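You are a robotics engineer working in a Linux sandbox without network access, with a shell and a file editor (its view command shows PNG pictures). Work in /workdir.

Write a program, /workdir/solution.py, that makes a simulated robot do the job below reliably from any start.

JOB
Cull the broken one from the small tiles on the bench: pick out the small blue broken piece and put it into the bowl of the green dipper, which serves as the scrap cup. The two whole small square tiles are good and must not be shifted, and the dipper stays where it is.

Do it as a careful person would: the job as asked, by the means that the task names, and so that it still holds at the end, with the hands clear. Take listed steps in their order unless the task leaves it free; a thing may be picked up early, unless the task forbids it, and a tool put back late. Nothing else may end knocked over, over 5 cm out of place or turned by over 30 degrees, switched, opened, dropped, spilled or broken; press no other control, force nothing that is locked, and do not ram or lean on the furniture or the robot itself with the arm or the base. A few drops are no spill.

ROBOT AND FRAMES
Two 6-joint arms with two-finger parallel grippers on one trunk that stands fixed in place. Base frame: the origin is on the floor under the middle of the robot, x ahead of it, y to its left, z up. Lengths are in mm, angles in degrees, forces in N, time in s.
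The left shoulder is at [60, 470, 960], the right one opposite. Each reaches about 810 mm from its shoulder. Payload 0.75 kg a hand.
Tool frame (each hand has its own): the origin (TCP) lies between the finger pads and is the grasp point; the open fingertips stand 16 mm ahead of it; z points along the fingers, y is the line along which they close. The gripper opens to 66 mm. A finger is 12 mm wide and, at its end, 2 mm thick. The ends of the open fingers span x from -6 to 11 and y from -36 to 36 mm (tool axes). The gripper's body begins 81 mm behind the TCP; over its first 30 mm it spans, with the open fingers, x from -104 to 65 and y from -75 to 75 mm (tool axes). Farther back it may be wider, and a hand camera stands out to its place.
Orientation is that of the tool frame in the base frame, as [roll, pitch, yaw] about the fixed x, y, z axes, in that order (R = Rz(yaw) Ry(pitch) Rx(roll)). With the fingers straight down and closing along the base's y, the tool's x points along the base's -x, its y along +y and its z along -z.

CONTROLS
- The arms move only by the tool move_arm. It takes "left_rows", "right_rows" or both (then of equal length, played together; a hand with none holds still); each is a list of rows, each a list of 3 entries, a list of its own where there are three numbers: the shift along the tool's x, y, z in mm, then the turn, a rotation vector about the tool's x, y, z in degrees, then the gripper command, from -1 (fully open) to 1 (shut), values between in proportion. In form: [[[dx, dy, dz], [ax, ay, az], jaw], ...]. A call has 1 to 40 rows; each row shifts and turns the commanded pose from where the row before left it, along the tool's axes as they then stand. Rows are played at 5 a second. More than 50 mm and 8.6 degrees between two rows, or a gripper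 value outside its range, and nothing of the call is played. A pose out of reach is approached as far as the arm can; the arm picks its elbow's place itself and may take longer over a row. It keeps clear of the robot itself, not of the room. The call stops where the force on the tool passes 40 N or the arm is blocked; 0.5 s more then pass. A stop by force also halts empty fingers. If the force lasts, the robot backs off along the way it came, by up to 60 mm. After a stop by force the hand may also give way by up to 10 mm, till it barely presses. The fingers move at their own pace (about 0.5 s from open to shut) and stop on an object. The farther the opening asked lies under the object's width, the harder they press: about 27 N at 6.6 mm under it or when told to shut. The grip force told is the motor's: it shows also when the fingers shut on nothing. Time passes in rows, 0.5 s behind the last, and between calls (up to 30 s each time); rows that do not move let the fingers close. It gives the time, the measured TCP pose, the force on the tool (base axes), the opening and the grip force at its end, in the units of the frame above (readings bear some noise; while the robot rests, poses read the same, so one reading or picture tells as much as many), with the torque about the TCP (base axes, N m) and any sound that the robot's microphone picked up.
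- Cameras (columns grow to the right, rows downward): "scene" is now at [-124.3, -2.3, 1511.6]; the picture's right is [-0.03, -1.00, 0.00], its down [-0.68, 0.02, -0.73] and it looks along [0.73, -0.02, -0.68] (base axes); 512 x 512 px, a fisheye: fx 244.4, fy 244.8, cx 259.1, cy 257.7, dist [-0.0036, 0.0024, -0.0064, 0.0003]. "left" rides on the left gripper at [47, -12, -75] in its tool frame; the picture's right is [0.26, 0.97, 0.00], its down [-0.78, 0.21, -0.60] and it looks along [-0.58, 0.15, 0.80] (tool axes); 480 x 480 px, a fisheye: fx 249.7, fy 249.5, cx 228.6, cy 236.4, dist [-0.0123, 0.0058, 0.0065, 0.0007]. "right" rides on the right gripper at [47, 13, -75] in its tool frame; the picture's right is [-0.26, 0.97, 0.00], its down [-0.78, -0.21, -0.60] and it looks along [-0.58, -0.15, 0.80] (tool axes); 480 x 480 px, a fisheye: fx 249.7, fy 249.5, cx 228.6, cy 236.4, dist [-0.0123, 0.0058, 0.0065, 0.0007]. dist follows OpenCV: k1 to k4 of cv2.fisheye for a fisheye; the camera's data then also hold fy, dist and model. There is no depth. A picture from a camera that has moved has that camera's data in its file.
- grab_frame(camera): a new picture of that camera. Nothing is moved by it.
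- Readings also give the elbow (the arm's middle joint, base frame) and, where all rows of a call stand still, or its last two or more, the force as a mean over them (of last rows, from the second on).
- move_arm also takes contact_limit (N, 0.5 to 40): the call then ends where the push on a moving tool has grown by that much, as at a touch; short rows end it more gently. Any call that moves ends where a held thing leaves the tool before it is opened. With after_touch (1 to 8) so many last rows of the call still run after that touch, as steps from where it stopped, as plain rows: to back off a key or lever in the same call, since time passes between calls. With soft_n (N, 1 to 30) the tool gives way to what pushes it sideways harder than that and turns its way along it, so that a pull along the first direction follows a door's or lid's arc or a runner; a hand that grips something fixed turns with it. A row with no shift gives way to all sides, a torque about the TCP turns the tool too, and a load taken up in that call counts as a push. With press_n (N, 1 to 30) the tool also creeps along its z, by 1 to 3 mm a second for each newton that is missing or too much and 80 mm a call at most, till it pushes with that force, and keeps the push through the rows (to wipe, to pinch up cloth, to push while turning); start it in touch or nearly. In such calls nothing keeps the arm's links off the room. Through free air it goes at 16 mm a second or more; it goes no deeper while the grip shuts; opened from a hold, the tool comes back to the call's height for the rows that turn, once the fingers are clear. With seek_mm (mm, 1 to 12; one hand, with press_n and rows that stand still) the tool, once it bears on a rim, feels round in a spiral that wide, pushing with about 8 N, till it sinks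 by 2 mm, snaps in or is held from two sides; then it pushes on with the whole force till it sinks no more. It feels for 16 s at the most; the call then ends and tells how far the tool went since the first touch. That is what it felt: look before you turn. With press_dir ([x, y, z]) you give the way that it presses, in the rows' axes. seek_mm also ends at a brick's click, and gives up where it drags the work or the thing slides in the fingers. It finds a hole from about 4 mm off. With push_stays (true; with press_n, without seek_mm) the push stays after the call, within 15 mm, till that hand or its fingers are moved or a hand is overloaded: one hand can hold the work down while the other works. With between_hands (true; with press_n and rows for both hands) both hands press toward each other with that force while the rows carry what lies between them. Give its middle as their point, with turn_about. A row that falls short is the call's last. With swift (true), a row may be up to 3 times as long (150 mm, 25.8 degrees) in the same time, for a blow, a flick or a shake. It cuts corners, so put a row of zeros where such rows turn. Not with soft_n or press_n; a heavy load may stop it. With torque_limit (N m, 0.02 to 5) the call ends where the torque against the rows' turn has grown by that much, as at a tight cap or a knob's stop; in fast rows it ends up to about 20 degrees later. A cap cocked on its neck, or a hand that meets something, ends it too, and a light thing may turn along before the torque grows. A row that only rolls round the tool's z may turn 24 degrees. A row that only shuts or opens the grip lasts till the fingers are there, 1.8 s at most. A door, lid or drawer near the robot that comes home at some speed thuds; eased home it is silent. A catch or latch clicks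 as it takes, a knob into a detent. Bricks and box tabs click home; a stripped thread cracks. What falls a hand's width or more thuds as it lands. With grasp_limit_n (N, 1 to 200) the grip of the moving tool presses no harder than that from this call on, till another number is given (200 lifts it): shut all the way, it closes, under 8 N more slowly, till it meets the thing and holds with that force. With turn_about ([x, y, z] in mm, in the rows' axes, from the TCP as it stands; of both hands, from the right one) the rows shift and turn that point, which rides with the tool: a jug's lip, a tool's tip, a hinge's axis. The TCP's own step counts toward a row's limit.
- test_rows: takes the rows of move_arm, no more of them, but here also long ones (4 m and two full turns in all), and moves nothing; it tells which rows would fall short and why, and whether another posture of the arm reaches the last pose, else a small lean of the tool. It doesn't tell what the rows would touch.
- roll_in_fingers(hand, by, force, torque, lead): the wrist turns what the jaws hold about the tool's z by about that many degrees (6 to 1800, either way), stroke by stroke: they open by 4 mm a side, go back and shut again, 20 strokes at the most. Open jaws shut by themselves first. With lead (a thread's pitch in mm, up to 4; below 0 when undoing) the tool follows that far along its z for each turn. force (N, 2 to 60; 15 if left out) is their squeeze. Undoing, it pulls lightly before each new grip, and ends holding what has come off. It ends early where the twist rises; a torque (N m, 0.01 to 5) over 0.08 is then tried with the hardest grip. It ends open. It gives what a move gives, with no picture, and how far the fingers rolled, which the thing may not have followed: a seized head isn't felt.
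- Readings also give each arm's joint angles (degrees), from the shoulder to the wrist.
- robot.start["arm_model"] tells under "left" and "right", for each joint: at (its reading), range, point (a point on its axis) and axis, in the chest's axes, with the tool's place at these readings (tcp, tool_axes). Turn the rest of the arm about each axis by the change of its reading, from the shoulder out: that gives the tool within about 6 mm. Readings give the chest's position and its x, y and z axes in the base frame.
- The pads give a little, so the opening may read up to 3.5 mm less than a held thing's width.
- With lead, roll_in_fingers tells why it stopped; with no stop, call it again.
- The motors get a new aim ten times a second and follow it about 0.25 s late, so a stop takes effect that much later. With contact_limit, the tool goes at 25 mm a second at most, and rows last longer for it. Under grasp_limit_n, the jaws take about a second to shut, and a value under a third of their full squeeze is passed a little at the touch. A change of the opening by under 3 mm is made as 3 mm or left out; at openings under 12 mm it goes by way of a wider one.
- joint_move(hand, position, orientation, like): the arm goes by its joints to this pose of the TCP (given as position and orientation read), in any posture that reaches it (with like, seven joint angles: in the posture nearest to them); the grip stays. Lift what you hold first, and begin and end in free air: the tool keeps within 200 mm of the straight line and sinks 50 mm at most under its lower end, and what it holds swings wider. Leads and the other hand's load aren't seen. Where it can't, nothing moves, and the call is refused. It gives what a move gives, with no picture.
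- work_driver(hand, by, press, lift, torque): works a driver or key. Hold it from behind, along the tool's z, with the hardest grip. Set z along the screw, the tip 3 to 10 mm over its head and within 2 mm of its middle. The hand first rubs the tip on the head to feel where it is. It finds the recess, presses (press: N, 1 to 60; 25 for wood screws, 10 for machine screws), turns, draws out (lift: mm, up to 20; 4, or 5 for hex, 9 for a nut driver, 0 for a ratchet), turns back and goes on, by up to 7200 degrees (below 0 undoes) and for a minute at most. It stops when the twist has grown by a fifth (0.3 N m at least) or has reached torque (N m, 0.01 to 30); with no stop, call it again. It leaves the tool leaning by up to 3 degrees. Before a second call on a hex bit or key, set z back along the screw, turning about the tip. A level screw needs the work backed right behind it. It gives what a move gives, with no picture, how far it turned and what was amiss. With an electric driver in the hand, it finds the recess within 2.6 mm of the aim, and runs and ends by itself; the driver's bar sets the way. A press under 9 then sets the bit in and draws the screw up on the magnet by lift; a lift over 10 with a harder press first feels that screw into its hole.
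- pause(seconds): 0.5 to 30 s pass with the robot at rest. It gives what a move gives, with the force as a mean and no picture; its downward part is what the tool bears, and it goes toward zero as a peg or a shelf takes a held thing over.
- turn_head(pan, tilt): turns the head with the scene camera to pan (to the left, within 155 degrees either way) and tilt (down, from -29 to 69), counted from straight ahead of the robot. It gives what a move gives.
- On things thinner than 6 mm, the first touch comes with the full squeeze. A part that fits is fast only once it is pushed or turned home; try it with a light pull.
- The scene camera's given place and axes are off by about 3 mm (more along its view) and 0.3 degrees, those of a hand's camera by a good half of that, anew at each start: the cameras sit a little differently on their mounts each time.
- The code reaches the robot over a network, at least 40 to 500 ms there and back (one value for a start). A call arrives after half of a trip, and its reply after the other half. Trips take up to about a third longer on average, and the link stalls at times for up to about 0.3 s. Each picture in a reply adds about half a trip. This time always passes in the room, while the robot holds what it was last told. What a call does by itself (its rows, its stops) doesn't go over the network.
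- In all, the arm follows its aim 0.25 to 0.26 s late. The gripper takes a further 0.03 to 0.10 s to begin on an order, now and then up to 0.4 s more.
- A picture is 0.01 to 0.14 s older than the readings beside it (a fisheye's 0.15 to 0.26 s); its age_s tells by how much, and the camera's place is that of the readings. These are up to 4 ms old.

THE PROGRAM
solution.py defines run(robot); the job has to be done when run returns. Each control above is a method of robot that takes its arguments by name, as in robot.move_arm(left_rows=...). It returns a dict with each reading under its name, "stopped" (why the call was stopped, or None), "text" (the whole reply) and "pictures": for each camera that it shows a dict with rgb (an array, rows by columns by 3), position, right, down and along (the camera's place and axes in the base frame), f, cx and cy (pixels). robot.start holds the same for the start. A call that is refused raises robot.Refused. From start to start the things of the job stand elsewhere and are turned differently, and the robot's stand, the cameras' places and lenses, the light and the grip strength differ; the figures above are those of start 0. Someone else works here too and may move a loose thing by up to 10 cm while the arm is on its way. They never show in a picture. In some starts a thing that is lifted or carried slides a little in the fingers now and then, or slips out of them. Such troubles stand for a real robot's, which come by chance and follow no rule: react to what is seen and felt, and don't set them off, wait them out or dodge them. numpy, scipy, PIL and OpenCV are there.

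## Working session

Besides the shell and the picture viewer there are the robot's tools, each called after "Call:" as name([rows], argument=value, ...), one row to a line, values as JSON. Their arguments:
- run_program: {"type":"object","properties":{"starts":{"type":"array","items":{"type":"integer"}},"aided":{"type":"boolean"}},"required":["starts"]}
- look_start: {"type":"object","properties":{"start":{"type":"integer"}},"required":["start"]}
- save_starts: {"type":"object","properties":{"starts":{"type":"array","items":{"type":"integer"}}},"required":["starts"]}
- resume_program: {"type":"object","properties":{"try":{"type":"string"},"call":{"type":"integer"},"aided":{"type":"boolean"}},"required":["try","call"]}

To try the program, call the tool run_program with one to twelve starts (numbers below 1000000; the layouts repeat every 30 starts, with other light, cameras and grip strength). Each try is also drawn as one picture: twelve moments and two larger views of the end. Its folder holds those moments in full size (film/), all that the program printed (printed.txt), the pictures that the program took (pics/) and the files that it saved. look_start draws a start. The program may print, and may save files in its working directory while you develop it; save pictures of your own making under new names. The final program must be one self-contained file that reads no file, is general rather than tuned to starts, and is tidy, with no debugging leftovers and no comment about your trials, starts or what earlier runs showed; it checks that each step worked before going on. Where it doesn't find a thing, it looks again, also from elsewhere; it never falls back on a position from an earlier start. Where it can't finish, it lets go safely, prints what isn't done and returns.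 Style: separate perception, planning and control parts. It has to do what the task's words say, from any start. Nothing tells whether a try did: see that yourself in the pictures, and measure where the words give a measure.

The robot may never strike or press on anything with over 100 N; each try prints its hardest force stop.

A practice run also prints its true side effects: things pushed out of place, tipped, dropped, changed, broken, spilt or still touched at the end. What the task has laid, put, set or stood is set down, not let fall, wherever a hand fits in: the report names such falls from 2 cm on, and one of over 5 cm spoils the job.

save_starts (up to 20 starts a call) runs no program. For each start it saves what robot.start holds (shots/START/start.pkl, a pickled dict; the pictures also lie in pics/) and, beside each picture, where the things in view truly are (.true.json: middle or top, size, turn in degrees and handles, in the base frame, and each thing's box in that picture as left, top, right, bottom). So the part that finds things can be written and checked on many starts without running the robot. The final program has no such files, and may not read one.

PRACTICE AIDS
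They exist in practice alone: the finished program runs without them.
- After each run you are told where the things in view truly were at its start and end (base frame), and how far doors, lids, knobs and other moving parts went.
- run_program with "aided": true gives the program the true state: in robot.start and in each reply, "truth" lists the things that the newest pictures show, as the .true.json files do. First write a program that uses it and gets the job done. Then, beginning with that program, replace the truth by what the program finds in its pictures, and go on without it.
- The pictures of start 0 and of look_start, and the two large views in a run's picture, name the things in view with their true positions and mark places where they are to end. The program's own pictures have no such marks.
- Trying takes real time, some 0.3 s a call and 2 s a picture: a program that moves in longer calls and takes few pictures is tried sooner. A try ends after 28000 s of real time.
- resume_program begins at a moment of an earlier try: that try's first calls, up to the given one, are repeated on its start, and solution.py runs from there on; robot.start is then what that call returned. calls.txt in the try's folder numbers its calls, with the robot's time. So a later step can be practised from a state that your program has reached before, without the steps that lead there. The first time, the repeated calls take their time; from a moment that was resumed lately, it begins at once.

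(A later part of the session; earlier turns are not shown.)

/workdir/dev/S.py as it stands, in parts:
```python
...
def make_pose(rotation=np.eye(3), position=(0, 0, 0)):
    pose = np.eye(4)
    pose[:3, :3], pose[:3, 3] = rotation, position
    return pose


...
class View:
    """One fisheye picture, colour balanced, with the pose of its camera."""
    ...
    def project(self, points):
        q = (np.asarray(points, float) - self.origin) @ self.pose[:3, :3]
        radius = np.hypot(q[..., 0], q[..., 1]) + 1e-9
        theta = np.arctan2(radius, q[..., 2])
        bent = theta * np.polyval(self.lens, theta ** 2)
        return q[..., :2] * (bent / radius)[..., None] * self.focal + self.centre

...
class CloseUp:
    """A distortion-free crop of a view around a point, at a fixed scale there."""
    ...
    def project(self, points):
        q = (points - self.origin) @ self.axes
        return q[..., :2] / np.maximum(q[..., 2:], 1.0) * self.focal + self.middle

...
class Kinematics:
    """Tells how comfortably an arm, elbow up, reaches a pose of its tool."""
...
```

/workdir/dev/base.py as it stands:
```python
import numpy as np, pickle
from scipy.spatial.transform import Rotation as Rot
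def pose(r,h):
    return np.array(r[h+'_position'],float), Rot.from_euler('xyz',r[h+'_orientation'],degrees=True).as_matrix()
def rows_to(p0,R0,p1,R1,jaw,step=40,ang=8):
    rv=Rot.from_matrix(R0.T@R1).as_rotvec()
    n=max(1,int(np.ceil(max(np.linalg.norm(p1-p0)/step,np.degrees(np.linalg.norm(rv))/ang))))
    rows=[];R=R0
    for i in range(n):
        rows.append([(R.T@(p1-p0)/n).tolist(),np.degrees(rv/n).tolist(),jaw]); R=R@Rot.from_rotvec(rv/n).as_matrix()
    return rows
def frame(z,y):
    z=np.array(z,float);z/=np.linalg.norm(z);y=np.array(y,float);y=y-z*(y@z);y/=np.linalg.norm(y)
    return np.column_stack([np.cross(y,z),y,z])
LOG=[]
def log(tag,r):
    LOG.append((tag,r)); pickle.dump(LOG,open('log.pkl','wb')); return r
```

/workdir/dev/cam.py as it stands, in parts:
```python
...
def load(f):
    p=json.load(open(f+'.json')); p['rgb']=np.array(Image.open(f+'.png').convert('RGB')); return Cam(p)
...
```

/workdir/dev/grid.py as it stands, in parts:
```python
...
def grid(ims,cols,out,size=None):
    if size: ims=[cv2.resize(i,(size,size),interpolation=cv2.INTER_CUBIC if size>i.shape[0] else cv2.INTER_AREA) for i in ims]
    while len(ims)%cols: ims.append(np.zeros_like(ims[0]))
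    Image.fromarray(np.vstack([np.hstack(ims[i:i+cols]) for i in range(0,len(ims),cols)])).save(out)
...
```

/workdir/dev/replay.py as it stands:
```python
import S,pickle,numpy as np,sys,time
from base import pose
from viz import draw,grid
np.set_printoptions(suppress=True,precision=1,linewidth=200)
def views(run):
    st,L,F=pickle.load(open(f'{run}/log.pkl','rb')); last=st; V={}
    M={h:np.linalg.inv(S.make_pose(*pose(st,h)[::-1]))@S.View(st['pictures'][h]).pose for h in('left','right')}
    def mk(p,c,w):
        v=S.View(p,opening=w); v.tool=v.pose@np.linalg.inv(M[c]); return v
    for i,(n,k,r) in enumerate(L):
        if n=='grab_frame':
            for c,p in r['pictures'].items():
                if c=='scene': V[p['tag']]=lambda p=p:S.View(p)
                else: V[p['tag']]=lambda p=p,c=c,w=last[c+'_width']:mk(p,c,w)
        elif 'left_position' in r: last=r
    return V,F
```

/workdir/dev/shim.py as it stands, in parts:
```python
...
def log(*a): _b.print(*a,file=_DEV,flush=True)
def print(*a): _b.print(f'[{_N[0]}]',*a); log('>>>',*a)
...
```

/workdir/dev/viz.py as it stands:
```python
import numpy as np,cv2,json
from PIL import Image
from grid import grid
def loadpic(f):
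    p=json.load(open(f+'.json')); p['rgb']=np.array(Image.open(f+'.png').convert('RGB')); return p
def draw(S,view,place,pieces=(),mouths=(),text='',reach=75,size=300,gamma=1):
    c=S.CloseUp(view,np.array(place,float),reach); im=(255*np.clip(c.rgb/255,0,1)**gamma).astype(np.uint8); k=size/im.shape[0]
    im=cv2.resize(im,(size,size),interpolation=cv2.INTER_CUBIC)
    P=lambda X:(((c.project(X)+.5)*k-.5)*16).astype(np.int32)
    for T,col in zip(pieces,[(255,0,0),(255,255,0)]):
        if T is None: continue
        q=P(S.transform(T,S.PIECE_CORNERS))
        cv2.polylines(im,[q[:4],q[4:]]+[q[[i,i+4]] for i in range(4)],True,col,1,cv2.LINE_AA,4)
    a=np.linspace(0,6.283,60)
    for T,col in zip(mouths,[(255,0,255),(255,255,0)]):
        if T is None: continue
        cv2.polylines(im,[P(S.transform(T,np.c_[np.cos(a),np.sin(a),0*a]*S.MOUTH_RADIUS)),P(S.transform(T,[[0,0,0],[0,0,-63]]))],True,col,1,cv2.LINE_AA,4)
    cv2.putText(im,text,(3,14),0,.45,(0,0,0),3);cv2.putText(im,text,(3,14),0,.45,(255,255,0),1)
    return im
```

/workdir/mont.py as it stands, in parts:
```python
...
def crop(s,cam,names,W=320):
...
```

Call:
run_program(starts=[30,31,32,35,44,47,53,57], aided=true)

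```text
start 30: the program ran to its end; ended at 147 s after 90 calls; force stops 0; side effects: none; picture: runs/008_start30/film.png
truly, at the start (base frame, mm): broken tile piece middle [503.0, -132.0, 891.0], turned -90.0 degrees; green dipper middle [552.0, 17.0, 871.0], turned -95.0 degrees; small diamond tile middle [500.0, -130.0, 874.0], turned -90.0 degrees; small flower tile middle [500.0, -130.0, 858.0], turned -90.0 degrees; stirring stick middle [610.0, -196.0, 1006.0], turned -115.0 degrees; ladle middle [481.0, 382.0, 973.0], turned 99.0 degrees
truly, at the end (base frame, mm): broken tile piece middle [561.0, 45.0, 894.0], turned 45.0 degrees; green dipper middle [552.0, 16.0, 871.0], turned -95.0 degrees; ladle middle [481.0, 382.0, 973.0], turned 99.0 degrees; stirring stick middle [610.0, -196.0, 1006.0], turned -115.0 degrees; small diamond tile middle [500.0, -130.0, 874.0], turned -90.0 degrees; small flower tile middle [500.0, -130.0, 858.0], turned -90.0 degrees; slurry basin middle [533.0, 447.0, 959.0], turned -90.0 degrees; grey rag middle [699.0, -263.0, 1017.0], turned -120.0 degrees; wooden lath middle [535.0, -490.0, 858.0], turned -102.0 degrees
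[90] The broken piece lies in the dipper's bowl.

start 31: the program ran to its end; ended at 134 s after 84 calls; force stops 0; side effects: green dipper was pushed out of place; picture: runs/008_start31/film.png
truly, at the start (base frame, mm): broken tile piece middle [503.0, -132.0, 891.0], turned -90.0 degrees; green dipper middle [498.0, 71.0, 871.0], turned -113.0 degrees; small diamond tile middle [500.0, -130.0, 874.0], turned -90.0 degrees; small flower tile middle [500.0, -130.0, 858.0], turned -90.0 degrees; stirring stick middle [610.0, -196.0, 1006.0], turned -115.0 degrees; ladle middle [481.0, 382.0, 973.0], turned 99.0 degrees
truly, at the end (base frame, mm): broken tile piece middle [526.0, 132.0, 876.0], turned -120.0 degrees; green dipper middle [499.0, 80.0, 883.0], turned -112.0 degrees; ladle middle [480.0, 379.0, 971.0], turned 92.0 degrees; stirring stick middle [610.0, -196.0, 1006.0], turned -115.0 degrees; small diamond tile middle [500.0, -130.0, 874.0], turned -90.0 degrees; small flower tile middle [500.0, -130.0, 858.0], turned -90.0 degrees; slurry basin middle [539.0, 448.0, 959.0], turned -87.0 degrees; wooden lath middle [535.0, -490.0, 858.0], turned -102.0 degrees; grey rag middle [699.0, -263.0, 1017.0], turned -120.0 degrees
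[84] The broken piece lies in the dipper's bowl.

start 32: the program ran to its end; ended at 133 s after 88 calls; force stops 0; side effects: none; picture: runs/008_start32/film.png
truly, at the start (base frame, mm): broken tile piece middle [553.0, -132.0, 891.0], turned -90.0 degrees; green dipper middle [547.0, 103.0, 871.0], turned 81.0 degrees; small diamond tile middle [550.0, -130.0, 874.0], turned -90.0 degrees; small flower tile middle [550.0, -130.0, 858.0], turned -90.0 degrees; stirring stick middle [660.0, -196.0, 1006.0], turned -115.0 degrees; ladle middle [531.0, 382.0, 973.0], turned 99.0 degrees
truly, at the end (base frame, mm): broken tile piece middle [559.0, 66.0, 877.0], turned -165.0 degrees; green dipper middle [549.0, 103.0, 871.0], turned 87.0 degrees; ladle middle [531.0, 382.0, 973.0], turned 99.0 degrees; small diamond tile middle [550.0, -130.0, 874.0], turned -90.0 degrees; stirring stick middle [660.0, -196.0, 1006.0], turned -115.0 degrees; slurry basin middle [583.0, 447.0, 959.0], turned -90.0 degrees; small flower tile middle [550.0, -130.0, 858.0], turned -90.0 degrees
[88] The broken piece lies in the dipper's bowl.

start 35: the program ran to its end; ended at 255 s after 130 calls; force stops 0; side effects: none; picture: runs/008_start35/film.png
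truly, at the start (base frame, mm): broken tile piece middle [503.0, -133.0, 891.0], turned -90.0 degrees; green dipper middle [469.0, 44.0, 862.0], turned 172.0 degrees; small diamond tile middle [500.0, -130.0, 874.0], turned -90.0 degrees; small flower tile middle [500.0, -130.0, 858.0], turned -90.0 degrees; stirring stick middle [610.0, -197.0, 1006.0], turned -115.0 degrees; ladle middle [481.0, 381.0, 973.0], turned 99.0 degrees
truly, at the end (base frame, mm): broken tile piece middle [497.0, 37.0, 876.0], turned 27.0 degrees; green dipper middle [470.0, 46.0, 862.0], turned 165.0 degrees; ladle middle [481.0, 382.0, 973.0], turned 99.0 degrees; stirring stick middle [613.0, -196.0, 1006.0], turned -115.0 degrees; small diamond tile middle [500.0, -130.0, 874.0], turned -90.0 degrees; slurry basin middle [533.0, 447.0, 959.0], turned -90.0 degrees; small flower tile middle [500.0, -130.0, 858.0], turned -90.0 degrees; wooden lath middle [535.0, -490.0, 858.0], turned -102.0 degrees; grey rag middle [702.0, -263.0, 1017.0], turned -120.0 degrees
[9] Setback: the bowl's mouth is not seen where it was.
[90] Setback: the bowl's mouth is not seen where it was.
[130] The broken piece lies in the dipper's bowl.

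start 44: the program ran to its end; ended at 128 s after 73 calls; force stops 0; side effects: none; picture: runs/008_start44/film.png
truly, at the start (base frame, mm): broken tile piece middle [503.0, -182.0, 891.0], turned -90.0 degrees; green dipper middle [520.0, 14.0, 871.0], turned -45.0 degrees; small diamond tile middle [500.0, -180.0, 874.0], turned -90.0 degrees; small flower tile middle [500.0, -180.0, 858.0], turned -90.0 degrees; stirring stick middle [610.0, -246.0, 1006.0], turned -115.0 degrees; ladle middle [481.0, 332.0, 973.0], turned 99.0 degrees; grey rag middle [699.0, -313.0, 1017.0], turned -120.0 degrees; slurry basin middle [533.0, 397.0, 959.0], turned -90.0 degrees
truly, at the end (base frame, mm): broken tile piece middle [499.0, 46.0, 877.0], turned -163.0 degrees; green dipper middle [520.0, 17.0, 871.0], turned -44.0 degrees; ladle middle [481.0, 332.0, 973.0], turned 99.0 degrees; stirring stick middle [610.0, -246.0, 1006.0], turned -115.0 degrees; small diamond tile middle [500.0, -180.0, 874.0], turned -90.0 degrees; slurry basin middle [533.0, 397.0, 959.0], turned -90.0 degrees; small flower tile middle [500.0, -180.0, 858.0], turned -90.0 degrees; grey rag middle [699.0, -313.0, 1017.0], turned -120.0 degrees
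[73] The broken piece lies in the dipper's bowl.

start 47: the program ran to its end; ended at 144 s after 87 calls; force stops 0; side effects: none; picture: runs/008_start47/film.png
truly, at the start (base frame, mm): broken tile piece middle [503.0, -133.0, 891.0], turned -90.0 degrees; green dipper middle [520.0, 106.0, 871.0], turned 105.0 degrees; small diamond tile middle [500.0, -130.0, 874.0], turned -90.0 degrees; stirring stick middle [610.0, -197.0, 1006.0], turned -115.0 degrees; small flower tile middle [500.0, -130.0, 858.0], turned -90.0 degrees; ladle middle [481.0, 381.0, 973.0], turned 99.0 degrees; grey rag middle [699.0, -264.0, 1017.0], turned -120.0 degrees
truly, at the end (base frame, mm): broken tile piece middle [536.0, 61.0, 882.0], turned 171.0 degrees; green dipper middle [520.0, 106.0, 871.0], turned 104.0 degrees; ladle middle [481.0, 381.0, 973.0], turned 99.0 degrees; stirring stick middle [610.0, -197.0, 1006.0], turned -115.0 degrees; slurry basin middle [533.0, 447.0, 959.0], turned -90.0 degrees; small diamond tile middle [500.0, -130.0, 874.0], turned -90.0 degrees; small flower tile middle [500.0, -130.0, 858.0], turned -90.0 degrees; grey rag middle [699.0, -264.0, 1017.0], turned -120.0 degrees; wooden lath middle [535.0, -490.0, 858.0], turned -102.0 degrees
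[87] The broken piece lies in the dipper's bowl.

start 53: the program ran to its end; ended at 160 s after 87 calls; force stops 0; side effects: ladle beige was pushed out of place; picture: runs/008_start53/film.png
truly, at the start (base frame, mm): broken tile piece middle [553.0, -132.0, 891.0], turned -90.0 degrees; green dipper middle [567.0, 110.0, 871.0], turned -4.0 degrees; small diamond tile middle [550.0, -130.0, 874.0], turned -90.0 degrees; small flower tile middle [550.0, -130.0, 858.0], turned -90.0 degrees; stirring stick middle [660.0, -196.0, 1006.0], turned -115.0 degrees; ladle middle [531.0, 382.0, 973.0], turned 99.0 degrees
truly, at the end (base frame, mm): broken tile piece middle [534.0, 115.0, 876.0], turned -131.0 degrees; green dipper middle [566.0, 110.0, 871.0], turned -4.0 degrees; ladle middle [502.0, 370.0, 962.0], turned 73.0 degrees; small diamond tile middle [550.0, -130.0, 874.0], turned -90.0 degrees; stirring stick middle [660.0, -196.0, 1006.0], turned -115.0 degrees; slurry basin middle [584.0, 447.0, 959.0], turned -90.0 degrees; small flower tile middle [550.0, -130.0, 858.0], turned -90.0 degrees
[87] The broken piece lies in the dipper's bowl.

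start 57: the program ran to its end; ended at 180 s after 86 calls; force stops 0; side effects: none; picture: runs/008_start57/film.png
truly, at the start (base frame, mm): broken tile piece middle [503.0, -182.0, 891.0], turned -90.0 degrees; green dipper middle [510.0, -30.0, 871.0], turned -79.0 degrees; small diamond tile middle [500.0, -180.0, 874.0], turned -90.0 degrees; stirring stick middle [610.0, -246.0, 1006.0], turned -115.0 degrees; small flower tile middle [500.0, -180.0, 858.0], turned -90.0 degrees; ladle middle [481.0, 332.0, 973.0], turned 99.0 degrees; grey rag middle [699.0, -313.0, 1017.0], turned -120.0 degrees; round wooden lid middle [750.0, -220.0, 986.0], turned -90.0 degrees; wooden lath middle [535.0, -540.0, 858.0], turned -102.0 degrees
truly, at the end (base frame, mm): broken tile piece middle [512.0, -6.0, 895.0], turned -44.0 degrees; green dipper middle [513.0, -35.0, 871.0], turned -78.0 degrees; ladle middle [481.0, 332.0, 973.0], turned 99.0 degrees; small diamond tile middle [500.0, -180.0, 874.0], turned -90.0 degrees; stirring stick middle [610.0, -246.0, 1006.0], turned -115.0 degrees; slurry basin middle [533.0, 397.0, 959.0], turned -90.0 degrees; small flower tile middle [500.0, -180.0, 858.0], turned -90.0 degrees; grey rag middle [699.0, -313.0, 1017.0], turned -120.0 degrees
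[52] Setback: the bowl's mouth is not seen where it was.
[57] Setback: the bowl's mouth is not seen where it was.
[86] The broken piece lies in the dipper's bowl.
```

View /workdir/runs/008_start31/film.png

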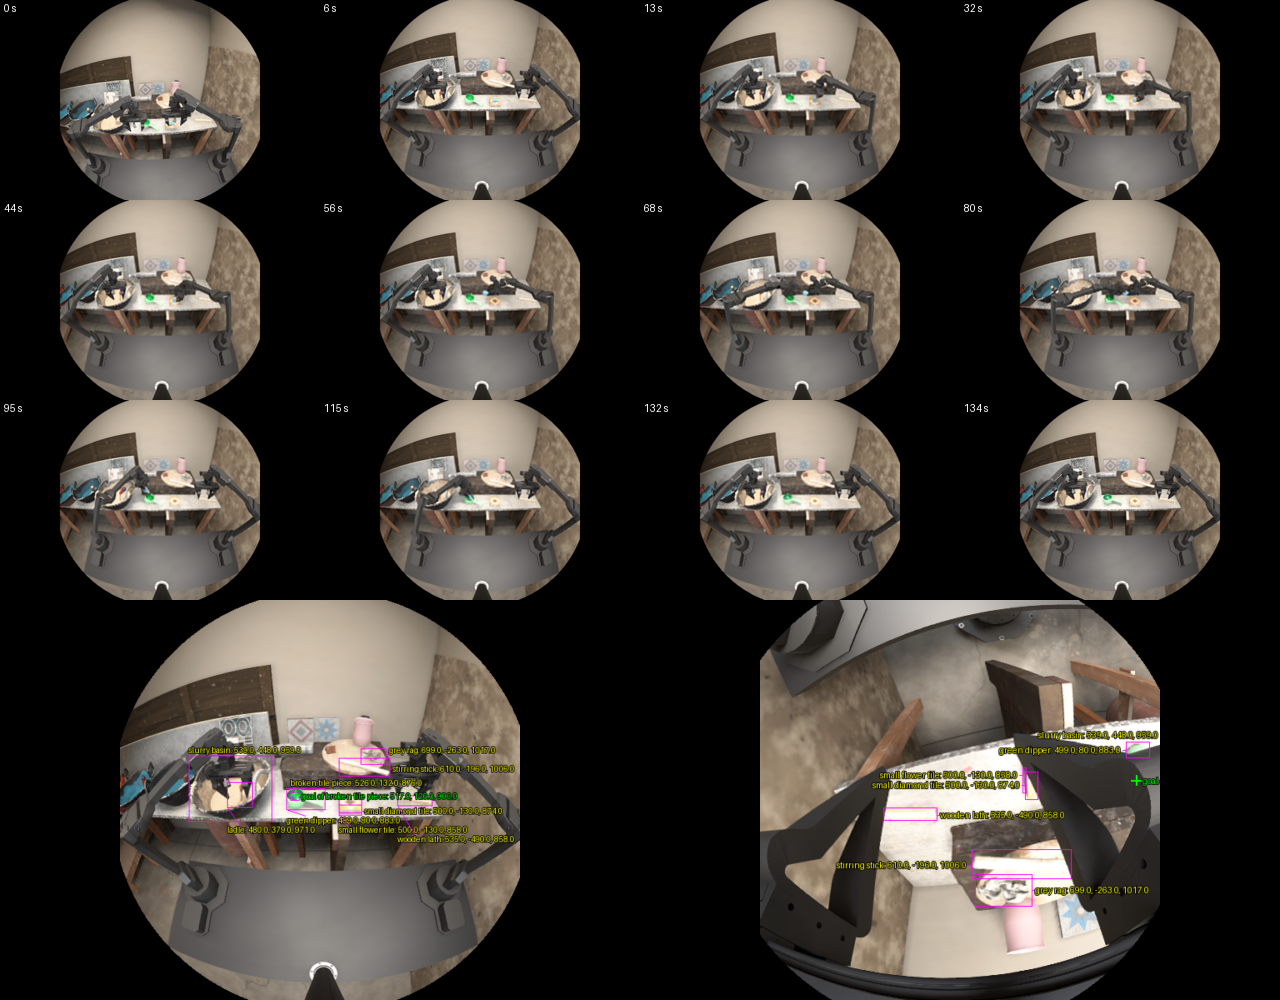

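```bash
cd /workdir/runs; cut -c1-190 008_start31/dev.txt | sed -n '/plan/,$p' | tail -75; for s in 30 32 35 44 47 53 57; do echo $s; grep TRUE 008_start$s/dev.txt | tail -2; done
```

```text
      plan 23.7 9.3 [  25.   -4.   79. -101.]
 55 t=94.8 left n=17 [515.7, 140.7, 1022.2] F [-24.8, 16.4, -11.8] w 17.1 33.1 q [ 34  40  38   5  93 101]   
        TRUE broken [517.0, 133.0, 997.0] -95.0 82
        TRUE green  [498.0, 71.0, 871.0] -113.0 21
   [56l] find_mouth q=0.50 (array([511.2, 109.2, 911.6]), array([-21.1,  -6.8,  -6.8])) [-10.6 -14.3   4.4]
   [56l] track_held_piece q=0.91 (array([516.1, 134.6, 998.8]), array([-0.8, -0.4, -0.2])) [-1.1  0.8  0.2]
      plan 28.8 11.5 [ 37. -11.  77. -97.]
 57 t=97.1 left n=4 [514.5, 132.9, 996.5] F [-10.4, 6.0, -1.7] w 17.1 32.9 q [33 42 39 11 92 98]   
 58 t=98.8 left n=5 [515.9, 130.4, 973.1] F [2.7, -1.2, 4.9] w 17.1 32.7 q [33 42 44 12 88 97]   
 59 t=100.4 left n=3 [513.9, 129.9, 967.7] F [1.3, -1.2, 1.8] w 17.1 32.7 q [33 42 44 12 87 97]   
 60 t=101.7 left n=3 [514.4, 130.1, 973.6] F [-22.8, 14.7, -8.9] w 17.1 32.9 q [33 42 43 11 88 97]   
        TRUE broken [513.0, 121.0, 949.0] -106.0 85
        TRUE green  [495.0, 72.0, 871.0] -110.0 21
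   [61l] find_mouth q=0.75 (array([509.2, 111.9, 921.1]), array([-2.1,  2.7,  9.4])) [ 3.4  2.9 -1. ]
   [61l] track_held_piece q=0.97 (array([511.6, 121.6, 952.4]), array([-0.5, -0.4,  0.9])) [ 1.3 -0.5  0.6]
      plan 27.9 11.3 [ 35. -11.  79. -97.]
      gap 70 miss [-1.3 -0.8  9. ]
 62 t=104.2 left n=5 [513.8, 125.6, 961.4] F [7.1, -3.4, 5.6] w 17.1 32.7 q [33 42 46 11 86 97]   
 63 t=105.4 left n=3 [513.8, 125.6, 958.2] F [5.1, -3.5, 4.9] w 17.1 32.8 q [33 42 46 11 85 97]   
        TRUE broken [512.0, 116.0, 934.0] -105.0 85
        TRUE green  [495.0, 72.0, 871.0] -110.0 21
   [64l] find_mouth q=0.71 (array([507.9, 112.4, 920.5]), array([-1.2,  0.5, -0.6])) [ 3.5  3.1 -1. ]
   [64l] track_held_piece q=0.97 (array([511.1, 117.5, 936.9]), array([ 0.1,  0.5, -0.4])) [-1.3  0.5  0.3]
      plan 28.2 10.4 [ 36. -11.  78. -97.]
      gap 45 miss [ 0.6 -0.6 -0.7]
 65 t=108.2 left n=6 [510.3, 116.2, 939.0] F [5.6, -6.6, 9.9] w 17.1 32.7 q [34 42 50 11 81 96]   
 66 t=109.7 left n=4 [509.1, 114.9, 931.9] F [-23.6, 9.4, -0.8] w 17.1 33.2 q [34 43 50 11 81 97]   
 67 t=111.0 left n=3 [508.6, 114.9, 932.1] F [-24.4, 4.0, -1.5] w 17.1 33.0 q [34 43 49 12 81 97]   
        TRUE broken [507.0, 106.0, 909.0] -106.0 85
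        TRUE green  [495.0, 70.0, 871.0] -111.0 21
   [68l] find_mouth q=0.75 (array([509.3, 108.6, 921.3]), array([ 1.3, -3.8,  0.9])) [10.6 -3.  -1.3]
   [68l] track_held_piece q=1.00 (array([505.6, 106.8, 912.1]), array([-0. , -0. ,  1.5])) [ 0.7 -0.1  0.2]
      plan 20.5 9.5 [ 30. -12.  81. -97.]
      gap 20 miss [5.1 5.7 9. ]
 69 t=113.3 left n=4 [511.1, 114.1, 932.9] F [-34.3, 8.0, -7.7] w 17.1 33.2 q [34 45 46 12 84 99]   
 70 t=114.8 left n=4 [512.1, 115.0, 933.8] F [-13.8, -9.6, -2.8] w 17.1 33.3 q [34 45 46 12 84 98]   
 71 t=116.2 left n=4 [517.7, 118.9, 936.4] F [-21.1, -1.2, -12.3] w 17.1 32.5 q [33 45 45 12 84 93]   
        TRUE broken [516.0, 110.0, 913.0] -109.0 85
        TRUE green  [495.0, 69.0, 871.0] -111.0 21
   [72l] find_mouth q=0.62 (array([510.1, 109.2, 921. ]), array([ 0.8,  0.5, -0.4])) [-1.7  0.6  0.2]
   [72l] track_held_piece q=1.00 (array([514.3, 111.2, 916. ]), array([ 0. ,  0. , -0.6])) [-0.2  0.1 -0.2]
      plan 22.6 9.9 [ 28. -12.  82. -93.]
      gap 20 miss [-1.5  0.3  1.5]
 73 t=119.1 left n=5 [524.7, 118.5, 932.4] F [18.2, -26.3, 12.4] w 17.1 32.7 q [34 45 46 11 82 94]   
 74 t=120.6 left n=4 [520.7, 118.4, 926.6] F [-8.0, -6.5, 10.2] w 17.1 32.8 q [33 45 47 12 81 93]   
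 75 t=122.0 left n=4 [521.5, 120.3, 920.1] F [-1.1, -2.4, 3.1] w 17.1 33.1 q [33 46 47 12 81 93]   
        TRUE broken [519.0, 111.0, 896.0] -109.0 85
        TRUE green  [496.0, 72.0, 874.0] -111.0 16
   [76l] find_mouth q=0.71 (array([513. , 112.3, 919.7]), array([ 2.9,  3.1, -1.2])) [ 5.5 -1.4 -0.7]
 77 t=123.8 left n=3 [521.0, 119.2, 917.3] F [-13.4, 1.8, 4.8] w 25.1 0.2 q [33 46 47 12 81 93]   
        TRUE broken [526.0, 132.0, 876.0] -120.0 90
        TRUE green  [499.0, 80.0, 883.0] -112.0 0
   [78l] find_mouth q=0.58 (array([517.5, 127.3, 915.2]), array([ 4.6, 15. , -4.6])) [-5.3 -3.4  0.1]
 79 t=126.6 left n=9 [525.8, 146.7, 971.2] F [-7.4, 3.6, -8.2] w 25.1 0.1 q [30 46 36 12 95 94]   
 80 t=128.1 left n=3 [525.9, 146.7, 971.6] F [18.1, -10.9, 3.3] w 66.1 0.0 q [30 46 36 12 95 94]   
        TRUE broken [526.0, 132.0, 876.0] -120.0 90
        TRUE green  [499.0, 80.0, 883.0] -112.0 0
   [81l] find_mouth q=0.83 (array([516.5, 127.4, 916.6]), array([-1. ,  0.1,  1.4])) [-1.3  0.2  0. ]
      blue 596.75
 82 t=132.2 left n=15 [284.1, 268.0, 1138.7] F [10.9, -9.8, 7.3] w 66.1 0.1 q [ 42  -9  85   1 104  42]   
        TRUE broken [526.0, 132.0, 876.0] -120.0 90
        TRUE green  [499.0, 80.0, 883.0] -112.0 0
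>>> The broken piece lies in the dipper's bowl.
30
        TRUE broken [561.0, 45.0, 894.0] 45.0 99
        TRUE green  [552.0, 16.0, 871.0] -95.0 21
32
        TRUE broken [559.0, 66.0, 877.0] -165.0 67
        TRUE green  [549.0, 103.0, 871.0] 87.0 21
35
        TRUE broken [497.0, 37.0, 876.0] 27.0 128
        TRUE green  [470.0, 46.0, 862.0] 165.0 38
44
        TRUE broken [499.0, 46.0, 877.0] -163.0 110
        TRUE green  [520.0, 17.0, 871.0] -44.0 21
47
        TRUE broken [536.0, 61.0, 882.0] 171.0 82
        TRUE green  [520.0, 106.0, 871.0] 104.0 21
53
        TRUE broken [534.0, 115.0, 876.0] -131.0 109
        TRUE green  [566.0, 110.0, 871.0] -4.0 21
57
        TRUE broken [512.0, -6.0, 895.0] -44.0 92
        TRUE green  [513.0, -35.0, 871.0] -78.0 21
```

```bash
cd /workdir/dev; python3 - <<'E'
import json,glob,pickle,numpy as np
np.set_printoptions(suppress=True,precision=1,linewidth=200)
for s in (0,14,23,4):
  th={t['name']:t for f in glob.glob(f'../shots/{s}/pics/*.true.json') for t in json.load(open(f))['things']}
  for n in th:
    if s==0 or n in('ladle','slurry basin'): print(s,{k:v for k,v in th[n].items() if k!='box'})
st=pickle.load(open('../shots/0/start.pkl','rb')); m=st['arm_model']['left']
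for k in m: print(k,np.array(m[k]).tolist())
E
cat > t14.py <<'E'
from replay import *
for run in sys.argv[1:]:
    st,L,F=pickle.load(open(f'../runs/{run}/log.pkl','rb'))
    th={t['name']:t for t in st['truth']}; K=S.Kinematics(st['arm_model']['left'],st['chest position'])
    tile=np.array(th['small diamond tile']['centre']); c=tile+(33,577,0)
    print(run,c)
    for i,(n,k,r) in enumerate(L):
        if n=='move_arm' and 'left_rows' in k:
            T=S.make_pose(*pose(r,'left')[::-1]); w=T[:3,3]-K.hand*T[:3,2]; e=np.array(r['left_elbow'])
            P=np.linspace(e,w,50); rad=np.hypot(*(P-c)[:,:2].T); d=np.hypot(np.maximum(rad-210,0),P[:,2]-1068); j=d.argmin()
            if d[j]<75: print('  ',i+1,T[:3,3],'w',w,'e',e,'d %.0f at %.2f'%(d[j],j/49),'F',r['left_force'])
E
python3 t14.py 008_start31 008_start53 008_start30 008_start47 | cut -c1-170 | awk 'NR%2==1 || /008/'
```

```text
0 {'name': 'broken tile piece', 'centre': [503.0, -133.0, 891.0], 'size': [65.0, 46.0, 18.0], 'yaw': -90.0, 'tilt': 0, 'foot_top_z': [882.0, 900.0]}
0 {'name': 'green dipper', 'centre': [552.0, 17.0, 871.0], 'size': [191.0, 92.0, 66.0], 'yaw': -95.0, 'tilt': 21, 'foot_top_z': [804.0, 938.0]}
0 {'name': 'small diamond tile', 'centre': [500.0, -130.0, 874.0], 'size': [100.0, 100.0, 16.0], 'yaw': -90.0, 'tilt': 0, 'foot_top_z': [866.0, 882.0]}
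0 {'name': 'small flower tile', 'centre': [500.0, -130.0, 858.0], 'size': [100.0, 100.0, 16.0], 'yaw': -90.0, 'tilt': 0, 'foot_top_z': [850.0, 866.0]}
0 {'name': 'stirring stick', 'centre': [610.0, -197.0, 1006.0], 'size': [250.0, 26.0, 17.0], 'yaw': -115.0, 'tilt': 0, 'foot_top_z': [998.0, 1015.0]}
0 {'name': 'ladle', 'centre': [481.0, 381.0, 973.0], 'size': [189.0, 122.0, 233.0], 'yaw': 99.0, 'tilt': 1, 'foot_top_z': [855.0, 1091.0]}
14 {'name': 'ladle', 'centre': [481.0, 332.0, 973.0], 'size': [189.0, 122.0, 233.0], 'yaw': 99.0, 'tilt': 1, 'foot_top_z': [855.0, 1091.0]}
14 {'name': 'slurry basin', 'centre': [533.0, 397.0, 959.0], 'size': [421.0, 418.0, 218.0], 'yaw': -90.0, 'tilt': 0, 'foot_top_z': [850.0, 1068.0], 'handles': [[620.0, 571.0, 1032.0], [485.0, 216.0, 1056.0]]}
23 {'name': 'ladle', 'centre': [531.0, 382.0, 973.0], 'size': [189.0, 122.0, 233.0], 'yaw': 99.0, 'tilt': 1, 'foot_top_z': [855.0, 1091.0]}
4 {'name': 'ladle', 'centre': [431.0, 382.0, 973.0], 'size': [189.0, 122.0, 233.0], 'yaw': 99.0, 'tilt': 1, 'foot_top_z': [855.0, 1091.0]}
at [59.75, 10.98, 0.0, 67.67, 0.01, 102.0, 59.63]
range [[-175.0, 175.0], [-104.0, 70.0], [0.0, 0.0], [2.0, 178.0], [-175.0, 175.0], [-105.0, 126.0], [-175.0, 175.0]]
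point [[60.0, 470.0, -48.0], [60.0, 470.0, 0.0], [60.0, 470.0, 0.0], [118.2, 370.1, 283.2], [217.0, 200.8, 322.5], [266.4, 116.1, 342.2], [265.8, 117.1, 237.5]]
axis [[0.0, 0.0, -1.0], [0.8638, 0.5038, 0.0], [0.0, 0.0, 0.0], [0.8638, 0.5038, 0.0], [-0.494, 0.8469, -0.1968], [0.8638, 0.5038, -0.0003], [0.006, -0.0097, 0.9999]]
slides [False, False, False, False, False, False, False]
tcp [265.3, 118.0, 142.5]
tool_axes [[-1.0, 0.0013, 0.0052], [0.0013, 1.0, 0.0097], [-0.0052, 0.0097, -0.9999]]
008_start31 [533. 447. 874.]
   67 [508.6 114.9 932.1] w [ 512.   160.6 1126.5] e [ 265.2  330.  1139. ] d 75 at 0.57 F [-24.4, 4.0, -1.5]
   70 [512.1 115.  933.8] w [ 519.4  160.6 1128.1] e [ 271.1  328.  1129.9] d 70 at 0.51 F [-13.8, -9.6, -2.8]
   73 [524.7 118.5 932.4] w [ 522.2  164.2 1126.8] e [ 272.  330. 1130.] d 68 at 0.53 F [18.2, -26.3, 12.4]
   75 [521.5 120.3 920.1] w [ 525.6  166.7 1114.3] e [ 275.1  330.2 1126.8] d 59 at 0.57 F [-1.1, -2.4, 3.1]
   79 [525.8 146.7 971.2] w [ 537.7  188.5 1166.1] e [ 282.2  338.7 1124.9] d 72 at 0.27 F [-7.4, 3.6, -8.2]
008_start53 [583. 447. 874.]
008_start30 [533. 447. 874.]
008_start47 [533. 447. 874.]
   77 [532.9  68.4 914.6] w [ 507.3  126.3 1104. ] e [ 270.   309.  1114.1] d 73 at 0.43 F [20.5, -14.7, 11.4]
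   80 [529.1  68.8 913.5] w [ 506.2  124.9 1103.8] e [ 269.1  308.  1113.9] d 74 at 0.43 F [-16.5, 12.1, -3.5]
```

```bash
cd /workdir/runs; ls 008_start53/film; python3 - <<'E'
from PIL import Image
import glob
ims=[]
for run in('008_start53','008_start31'):
    fs=sorted(glob.glob(f'{run}/film/*'))
    for f in fs[5:11]:
        im=Image.open(f).convert('RGB'); w,h=im.size
        ims.append(im.crop((int(w*.08),int(h*.25),int(w*.62),int(h*.68))).resize((480,382),Image.LANCZOS))
W=Image.new('RGB',(480*4,382*3))
for i,im in enumerate(ims): W.paste(im,(480*(i%4),382*(i//4)))
W.save('../v.png')
E
```

```text
00_0s.png
01_9s.png
02_21s.png
03_40s.png
04_52s.png
05_68s.png
06_79s.png
07_95s.png
08_110s.png
09_133s.png
10_151s.png
11_160s.png
```

View /workdir/v.png

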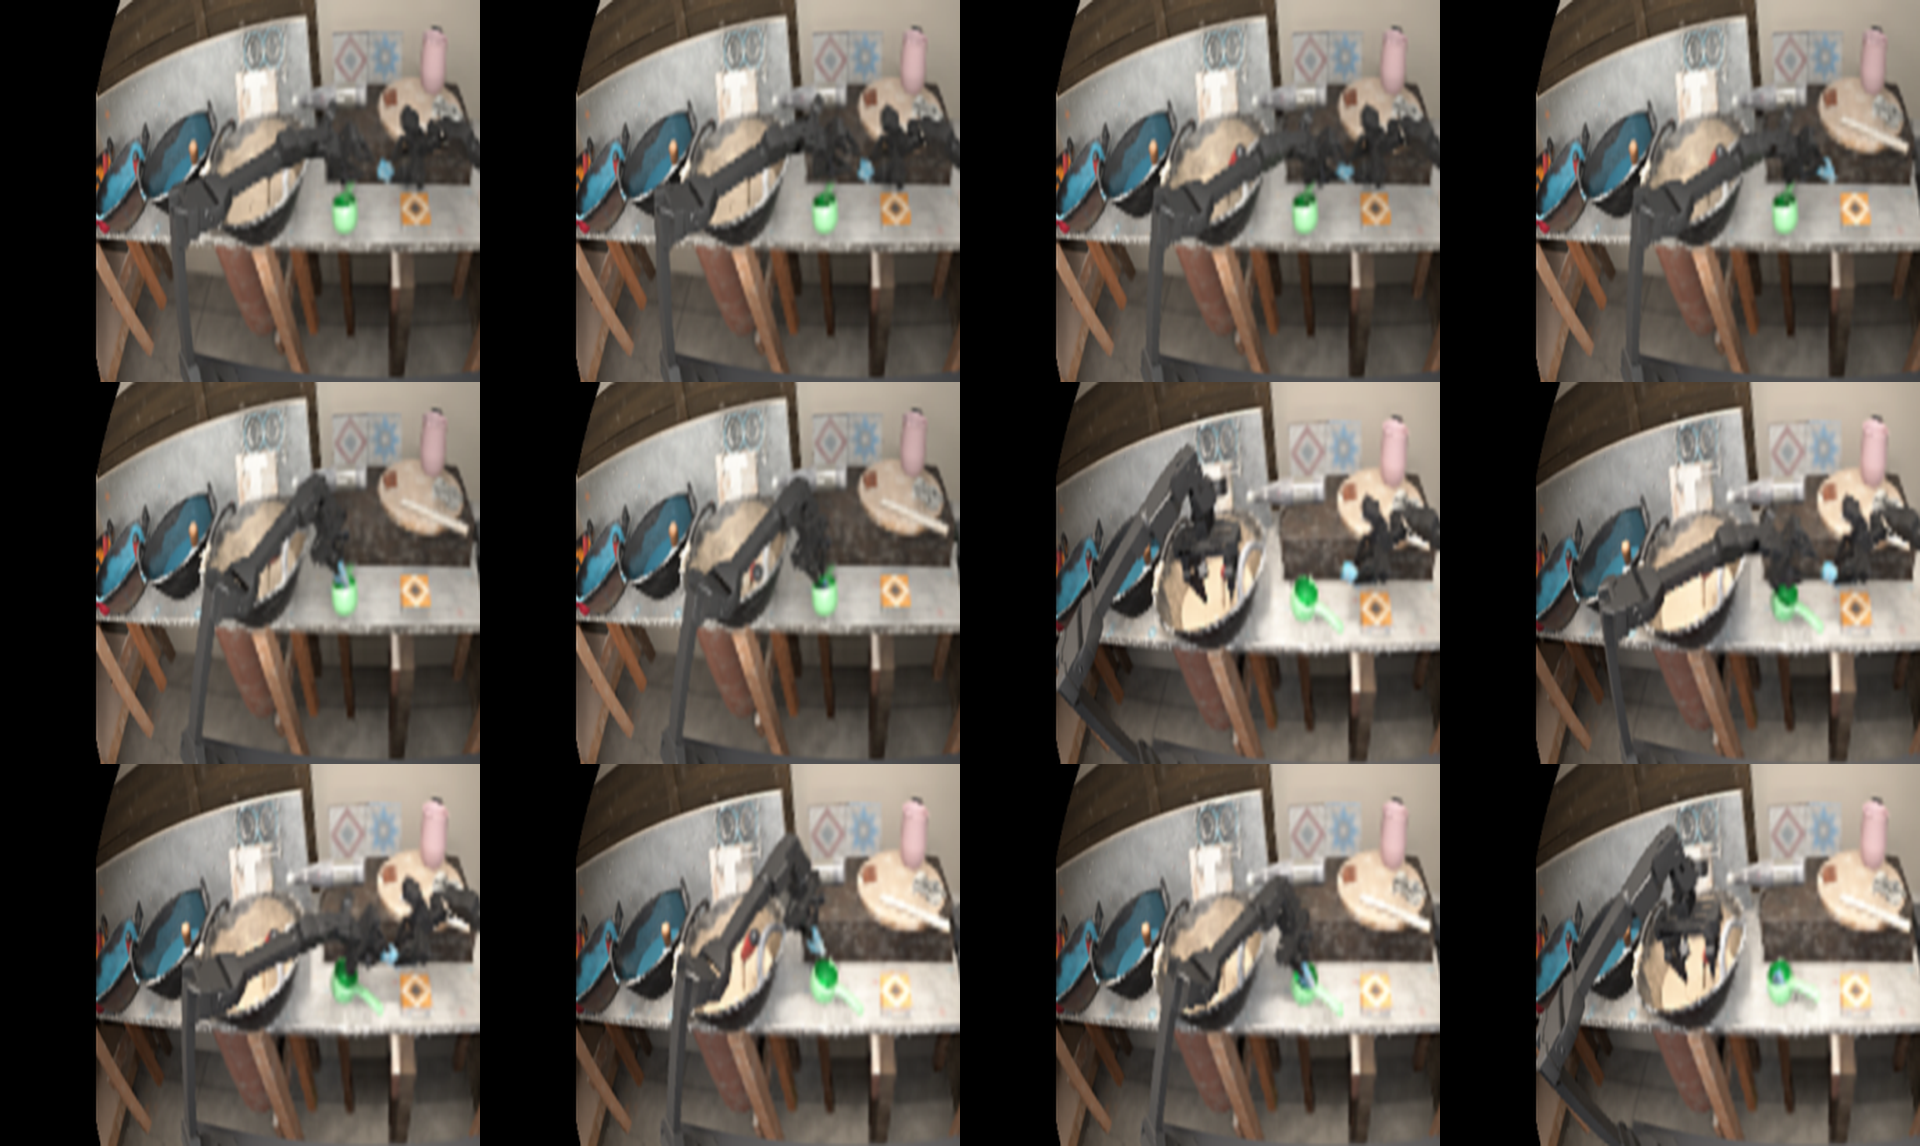

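```bash
cd /workdir/dev; cat > t15.py <<'E'
from replay import *
import cv2
ims=[]
V,F=views('../runs/008_start31')
tags=[t for t in V if t[-1]!='s']; print(tags)
for t in [x for x in tags if x[-1]=='l'][:2]+[x for x in tags if x[-1]=='l'][-1:]:
    v=V[t](); ims.append(cv2.resize((255*np.clip(v.rgb/255,0,1)**.55).astype(np.uint8),(640,640),interpolation=cv2.INTER_CUBIC))
st,L,F=pickle.load(open('../runs/008_start31/log.pkl','rb'))
v=S.View(st['pictures']['scene'])
for p in ([265,118,1220],[270,-100,1220]):
    c=S.CloseUp(v,np.array(p,float),160); ims.append(cv2.resize((255*np.clip(c.rgb/255,0,1)**.5).astype(np.uint8),(640,640)))
v=V[[t for t in V if t[-1]=='s'][0]](); c=S.CloseUp(v,np.array([480,330,1050.]),220); ims.append(cv2.resize((255*np.clip(c.rgb/255,0,1)**.7).astype(np.uint8),(640,640)))
grid(ims,3,'../v.png')
E
python3 t15.py
```

```text
['8r', '14r', '19r', '24r', '29r', '32r', '35r', '38l', '43l', '48l', '50l', '56l', '61l', '64l', '68l', '72l', '76l', '78l', '81l']
```

View /workdir/v.png

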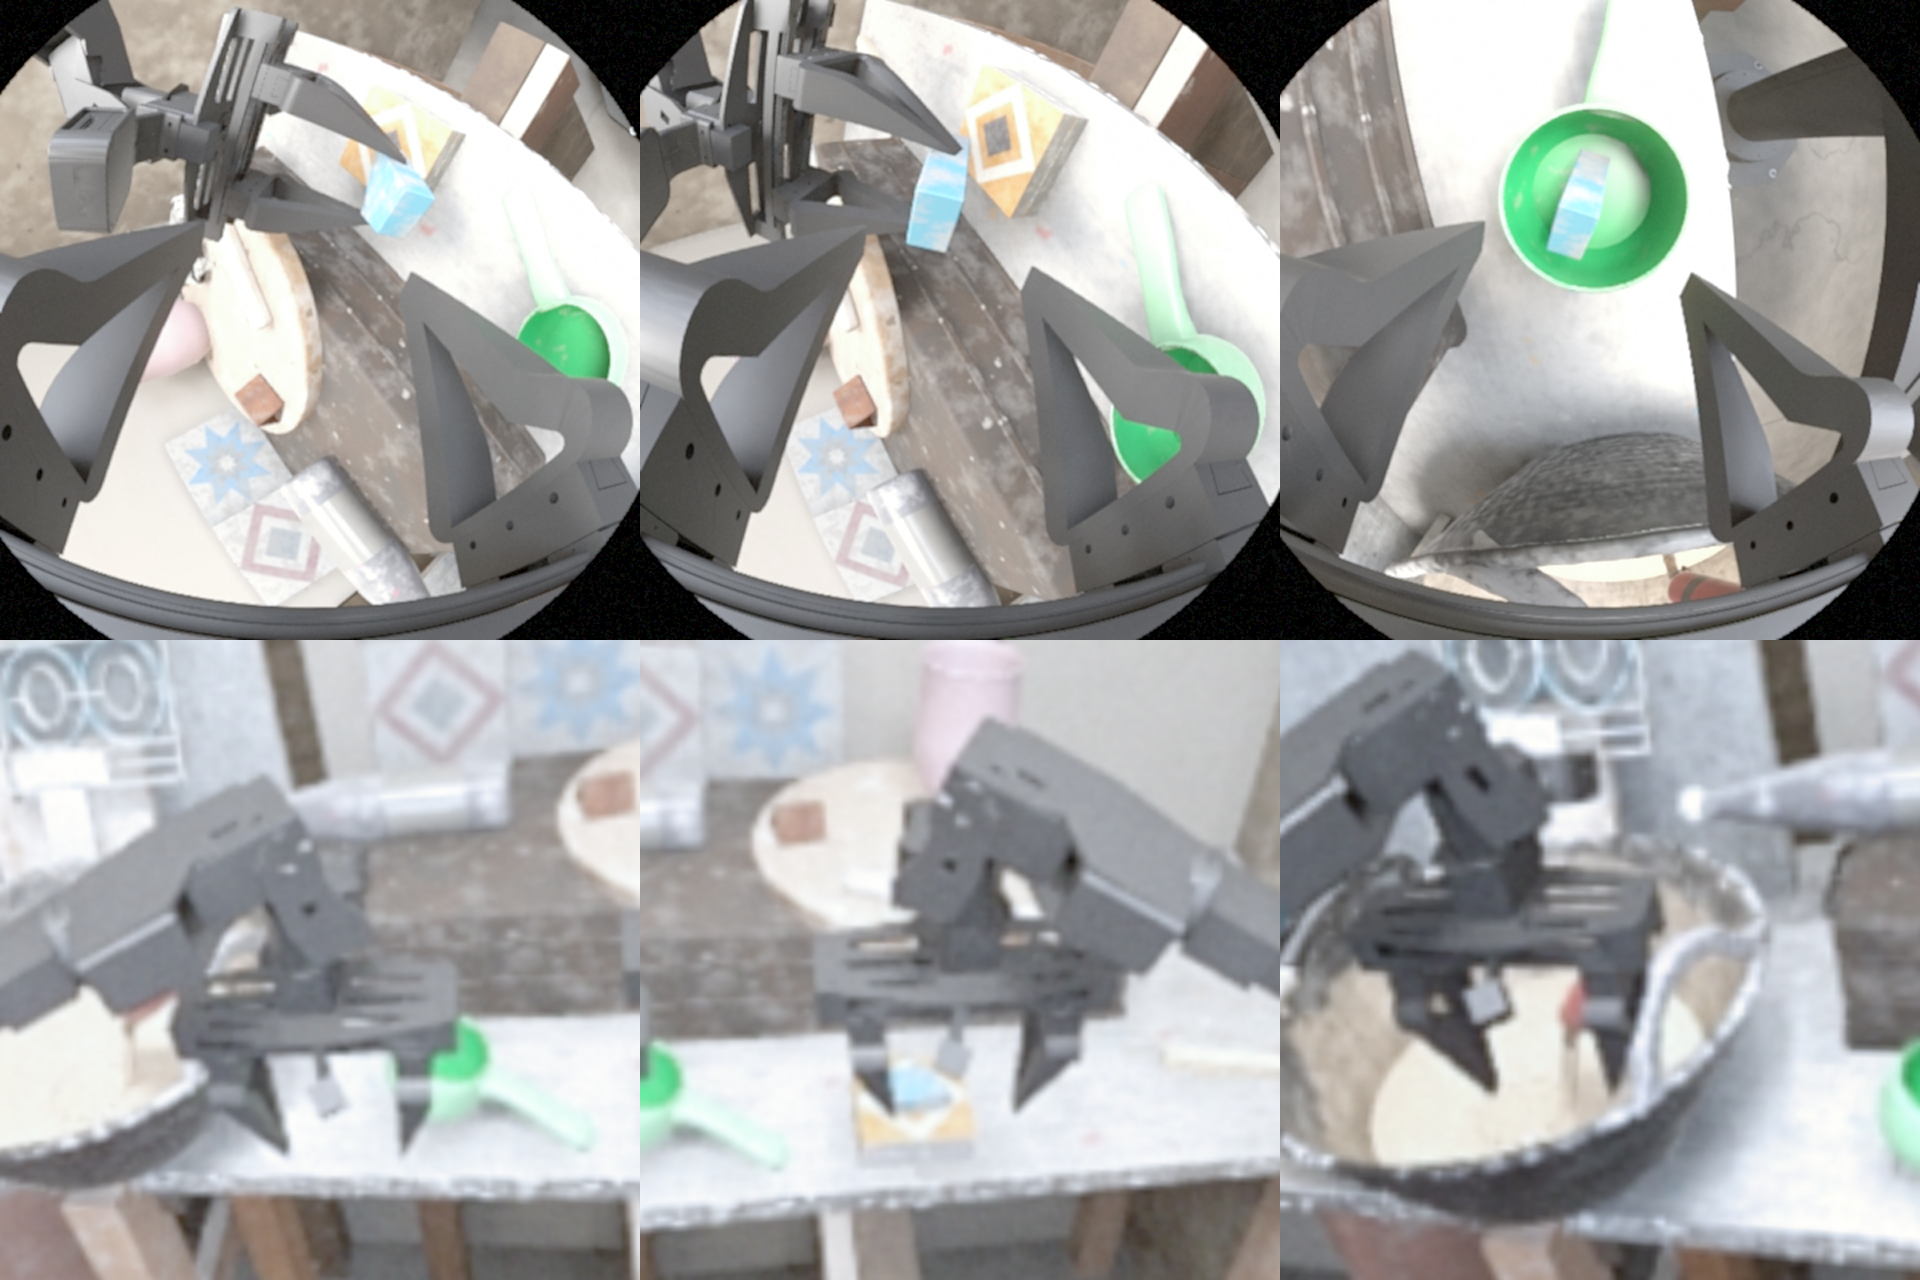

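```bash
cd /workdir/dev; cat > t16.py <<'E'
from replay import *
import cv2
ims=[]
def ov(v,O,target,reach):
    c=S.CloseUp(v,np.array(target,float),reach); k=640/c.rgb.shape[0]
    im=cv2.resize((255*np.clip(c.rgb/255,0,1)**.7).astype(np.uint8),(640,640))
    P=lambda X:((c.project(np.array(X,float))+.5)*k).astype(np.int32)
    a=np.linspace(0,6.283,90)
    for R,z,col in((200,1050,(255,0,0)),(210,1068,(0,255,0))):
        cv2.polylines(im,[P(np.c_[O[0]+33+R*np.cos(a),O[1]+577+R*np.sin(a),z+0*a])],True,col,1)
    for x in(-60,-30,0,30): cv2.circle(im,tuple(P([[O[0]+x,O[1]+419,1091]])[0]),3,(0,0,255),-1)
    return im
for run in('008_start31','008_start44','008_start53'):
    V,F=views('../runs/'+run); st,L,F=pickle.load(open(f'../runs/{run}/log.pkl','rb'))
    O=[t for t in st['truth'] if t['name']=='small diamond tile'][0]['centre']
    ims.append(ov(V[[t for t in V if t[-1]=='s'][0]](),O,[O[0],O[1]+500,1050],260))
    best=None
    for t in V:
        if t[-1]=='l':
            v=V[t](); p=np.array([[O[0]-20,O[1]+419,1091.],[O[0],O[1]+370,1060]]); d=np.linalg.norm(v.project(p)-v.centre,axis=1).max()
            if best is None or d<best[0]: best=(d,t,v)
    print(best[:2]); ims.append(ov(S.View(st['pictures']['left']),O,[O[0],O[1]+450,1030],330))
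grid([ims[i] for i in(0,2,4,1,3,5)],3,'../v.png')
E
python3 t16.py
```

```text
(np.float64(267.5438210420878), '56l')
(np.float64(282.5778439062118), '45l')
(np.float64(263.5770998031816), '60l')
```

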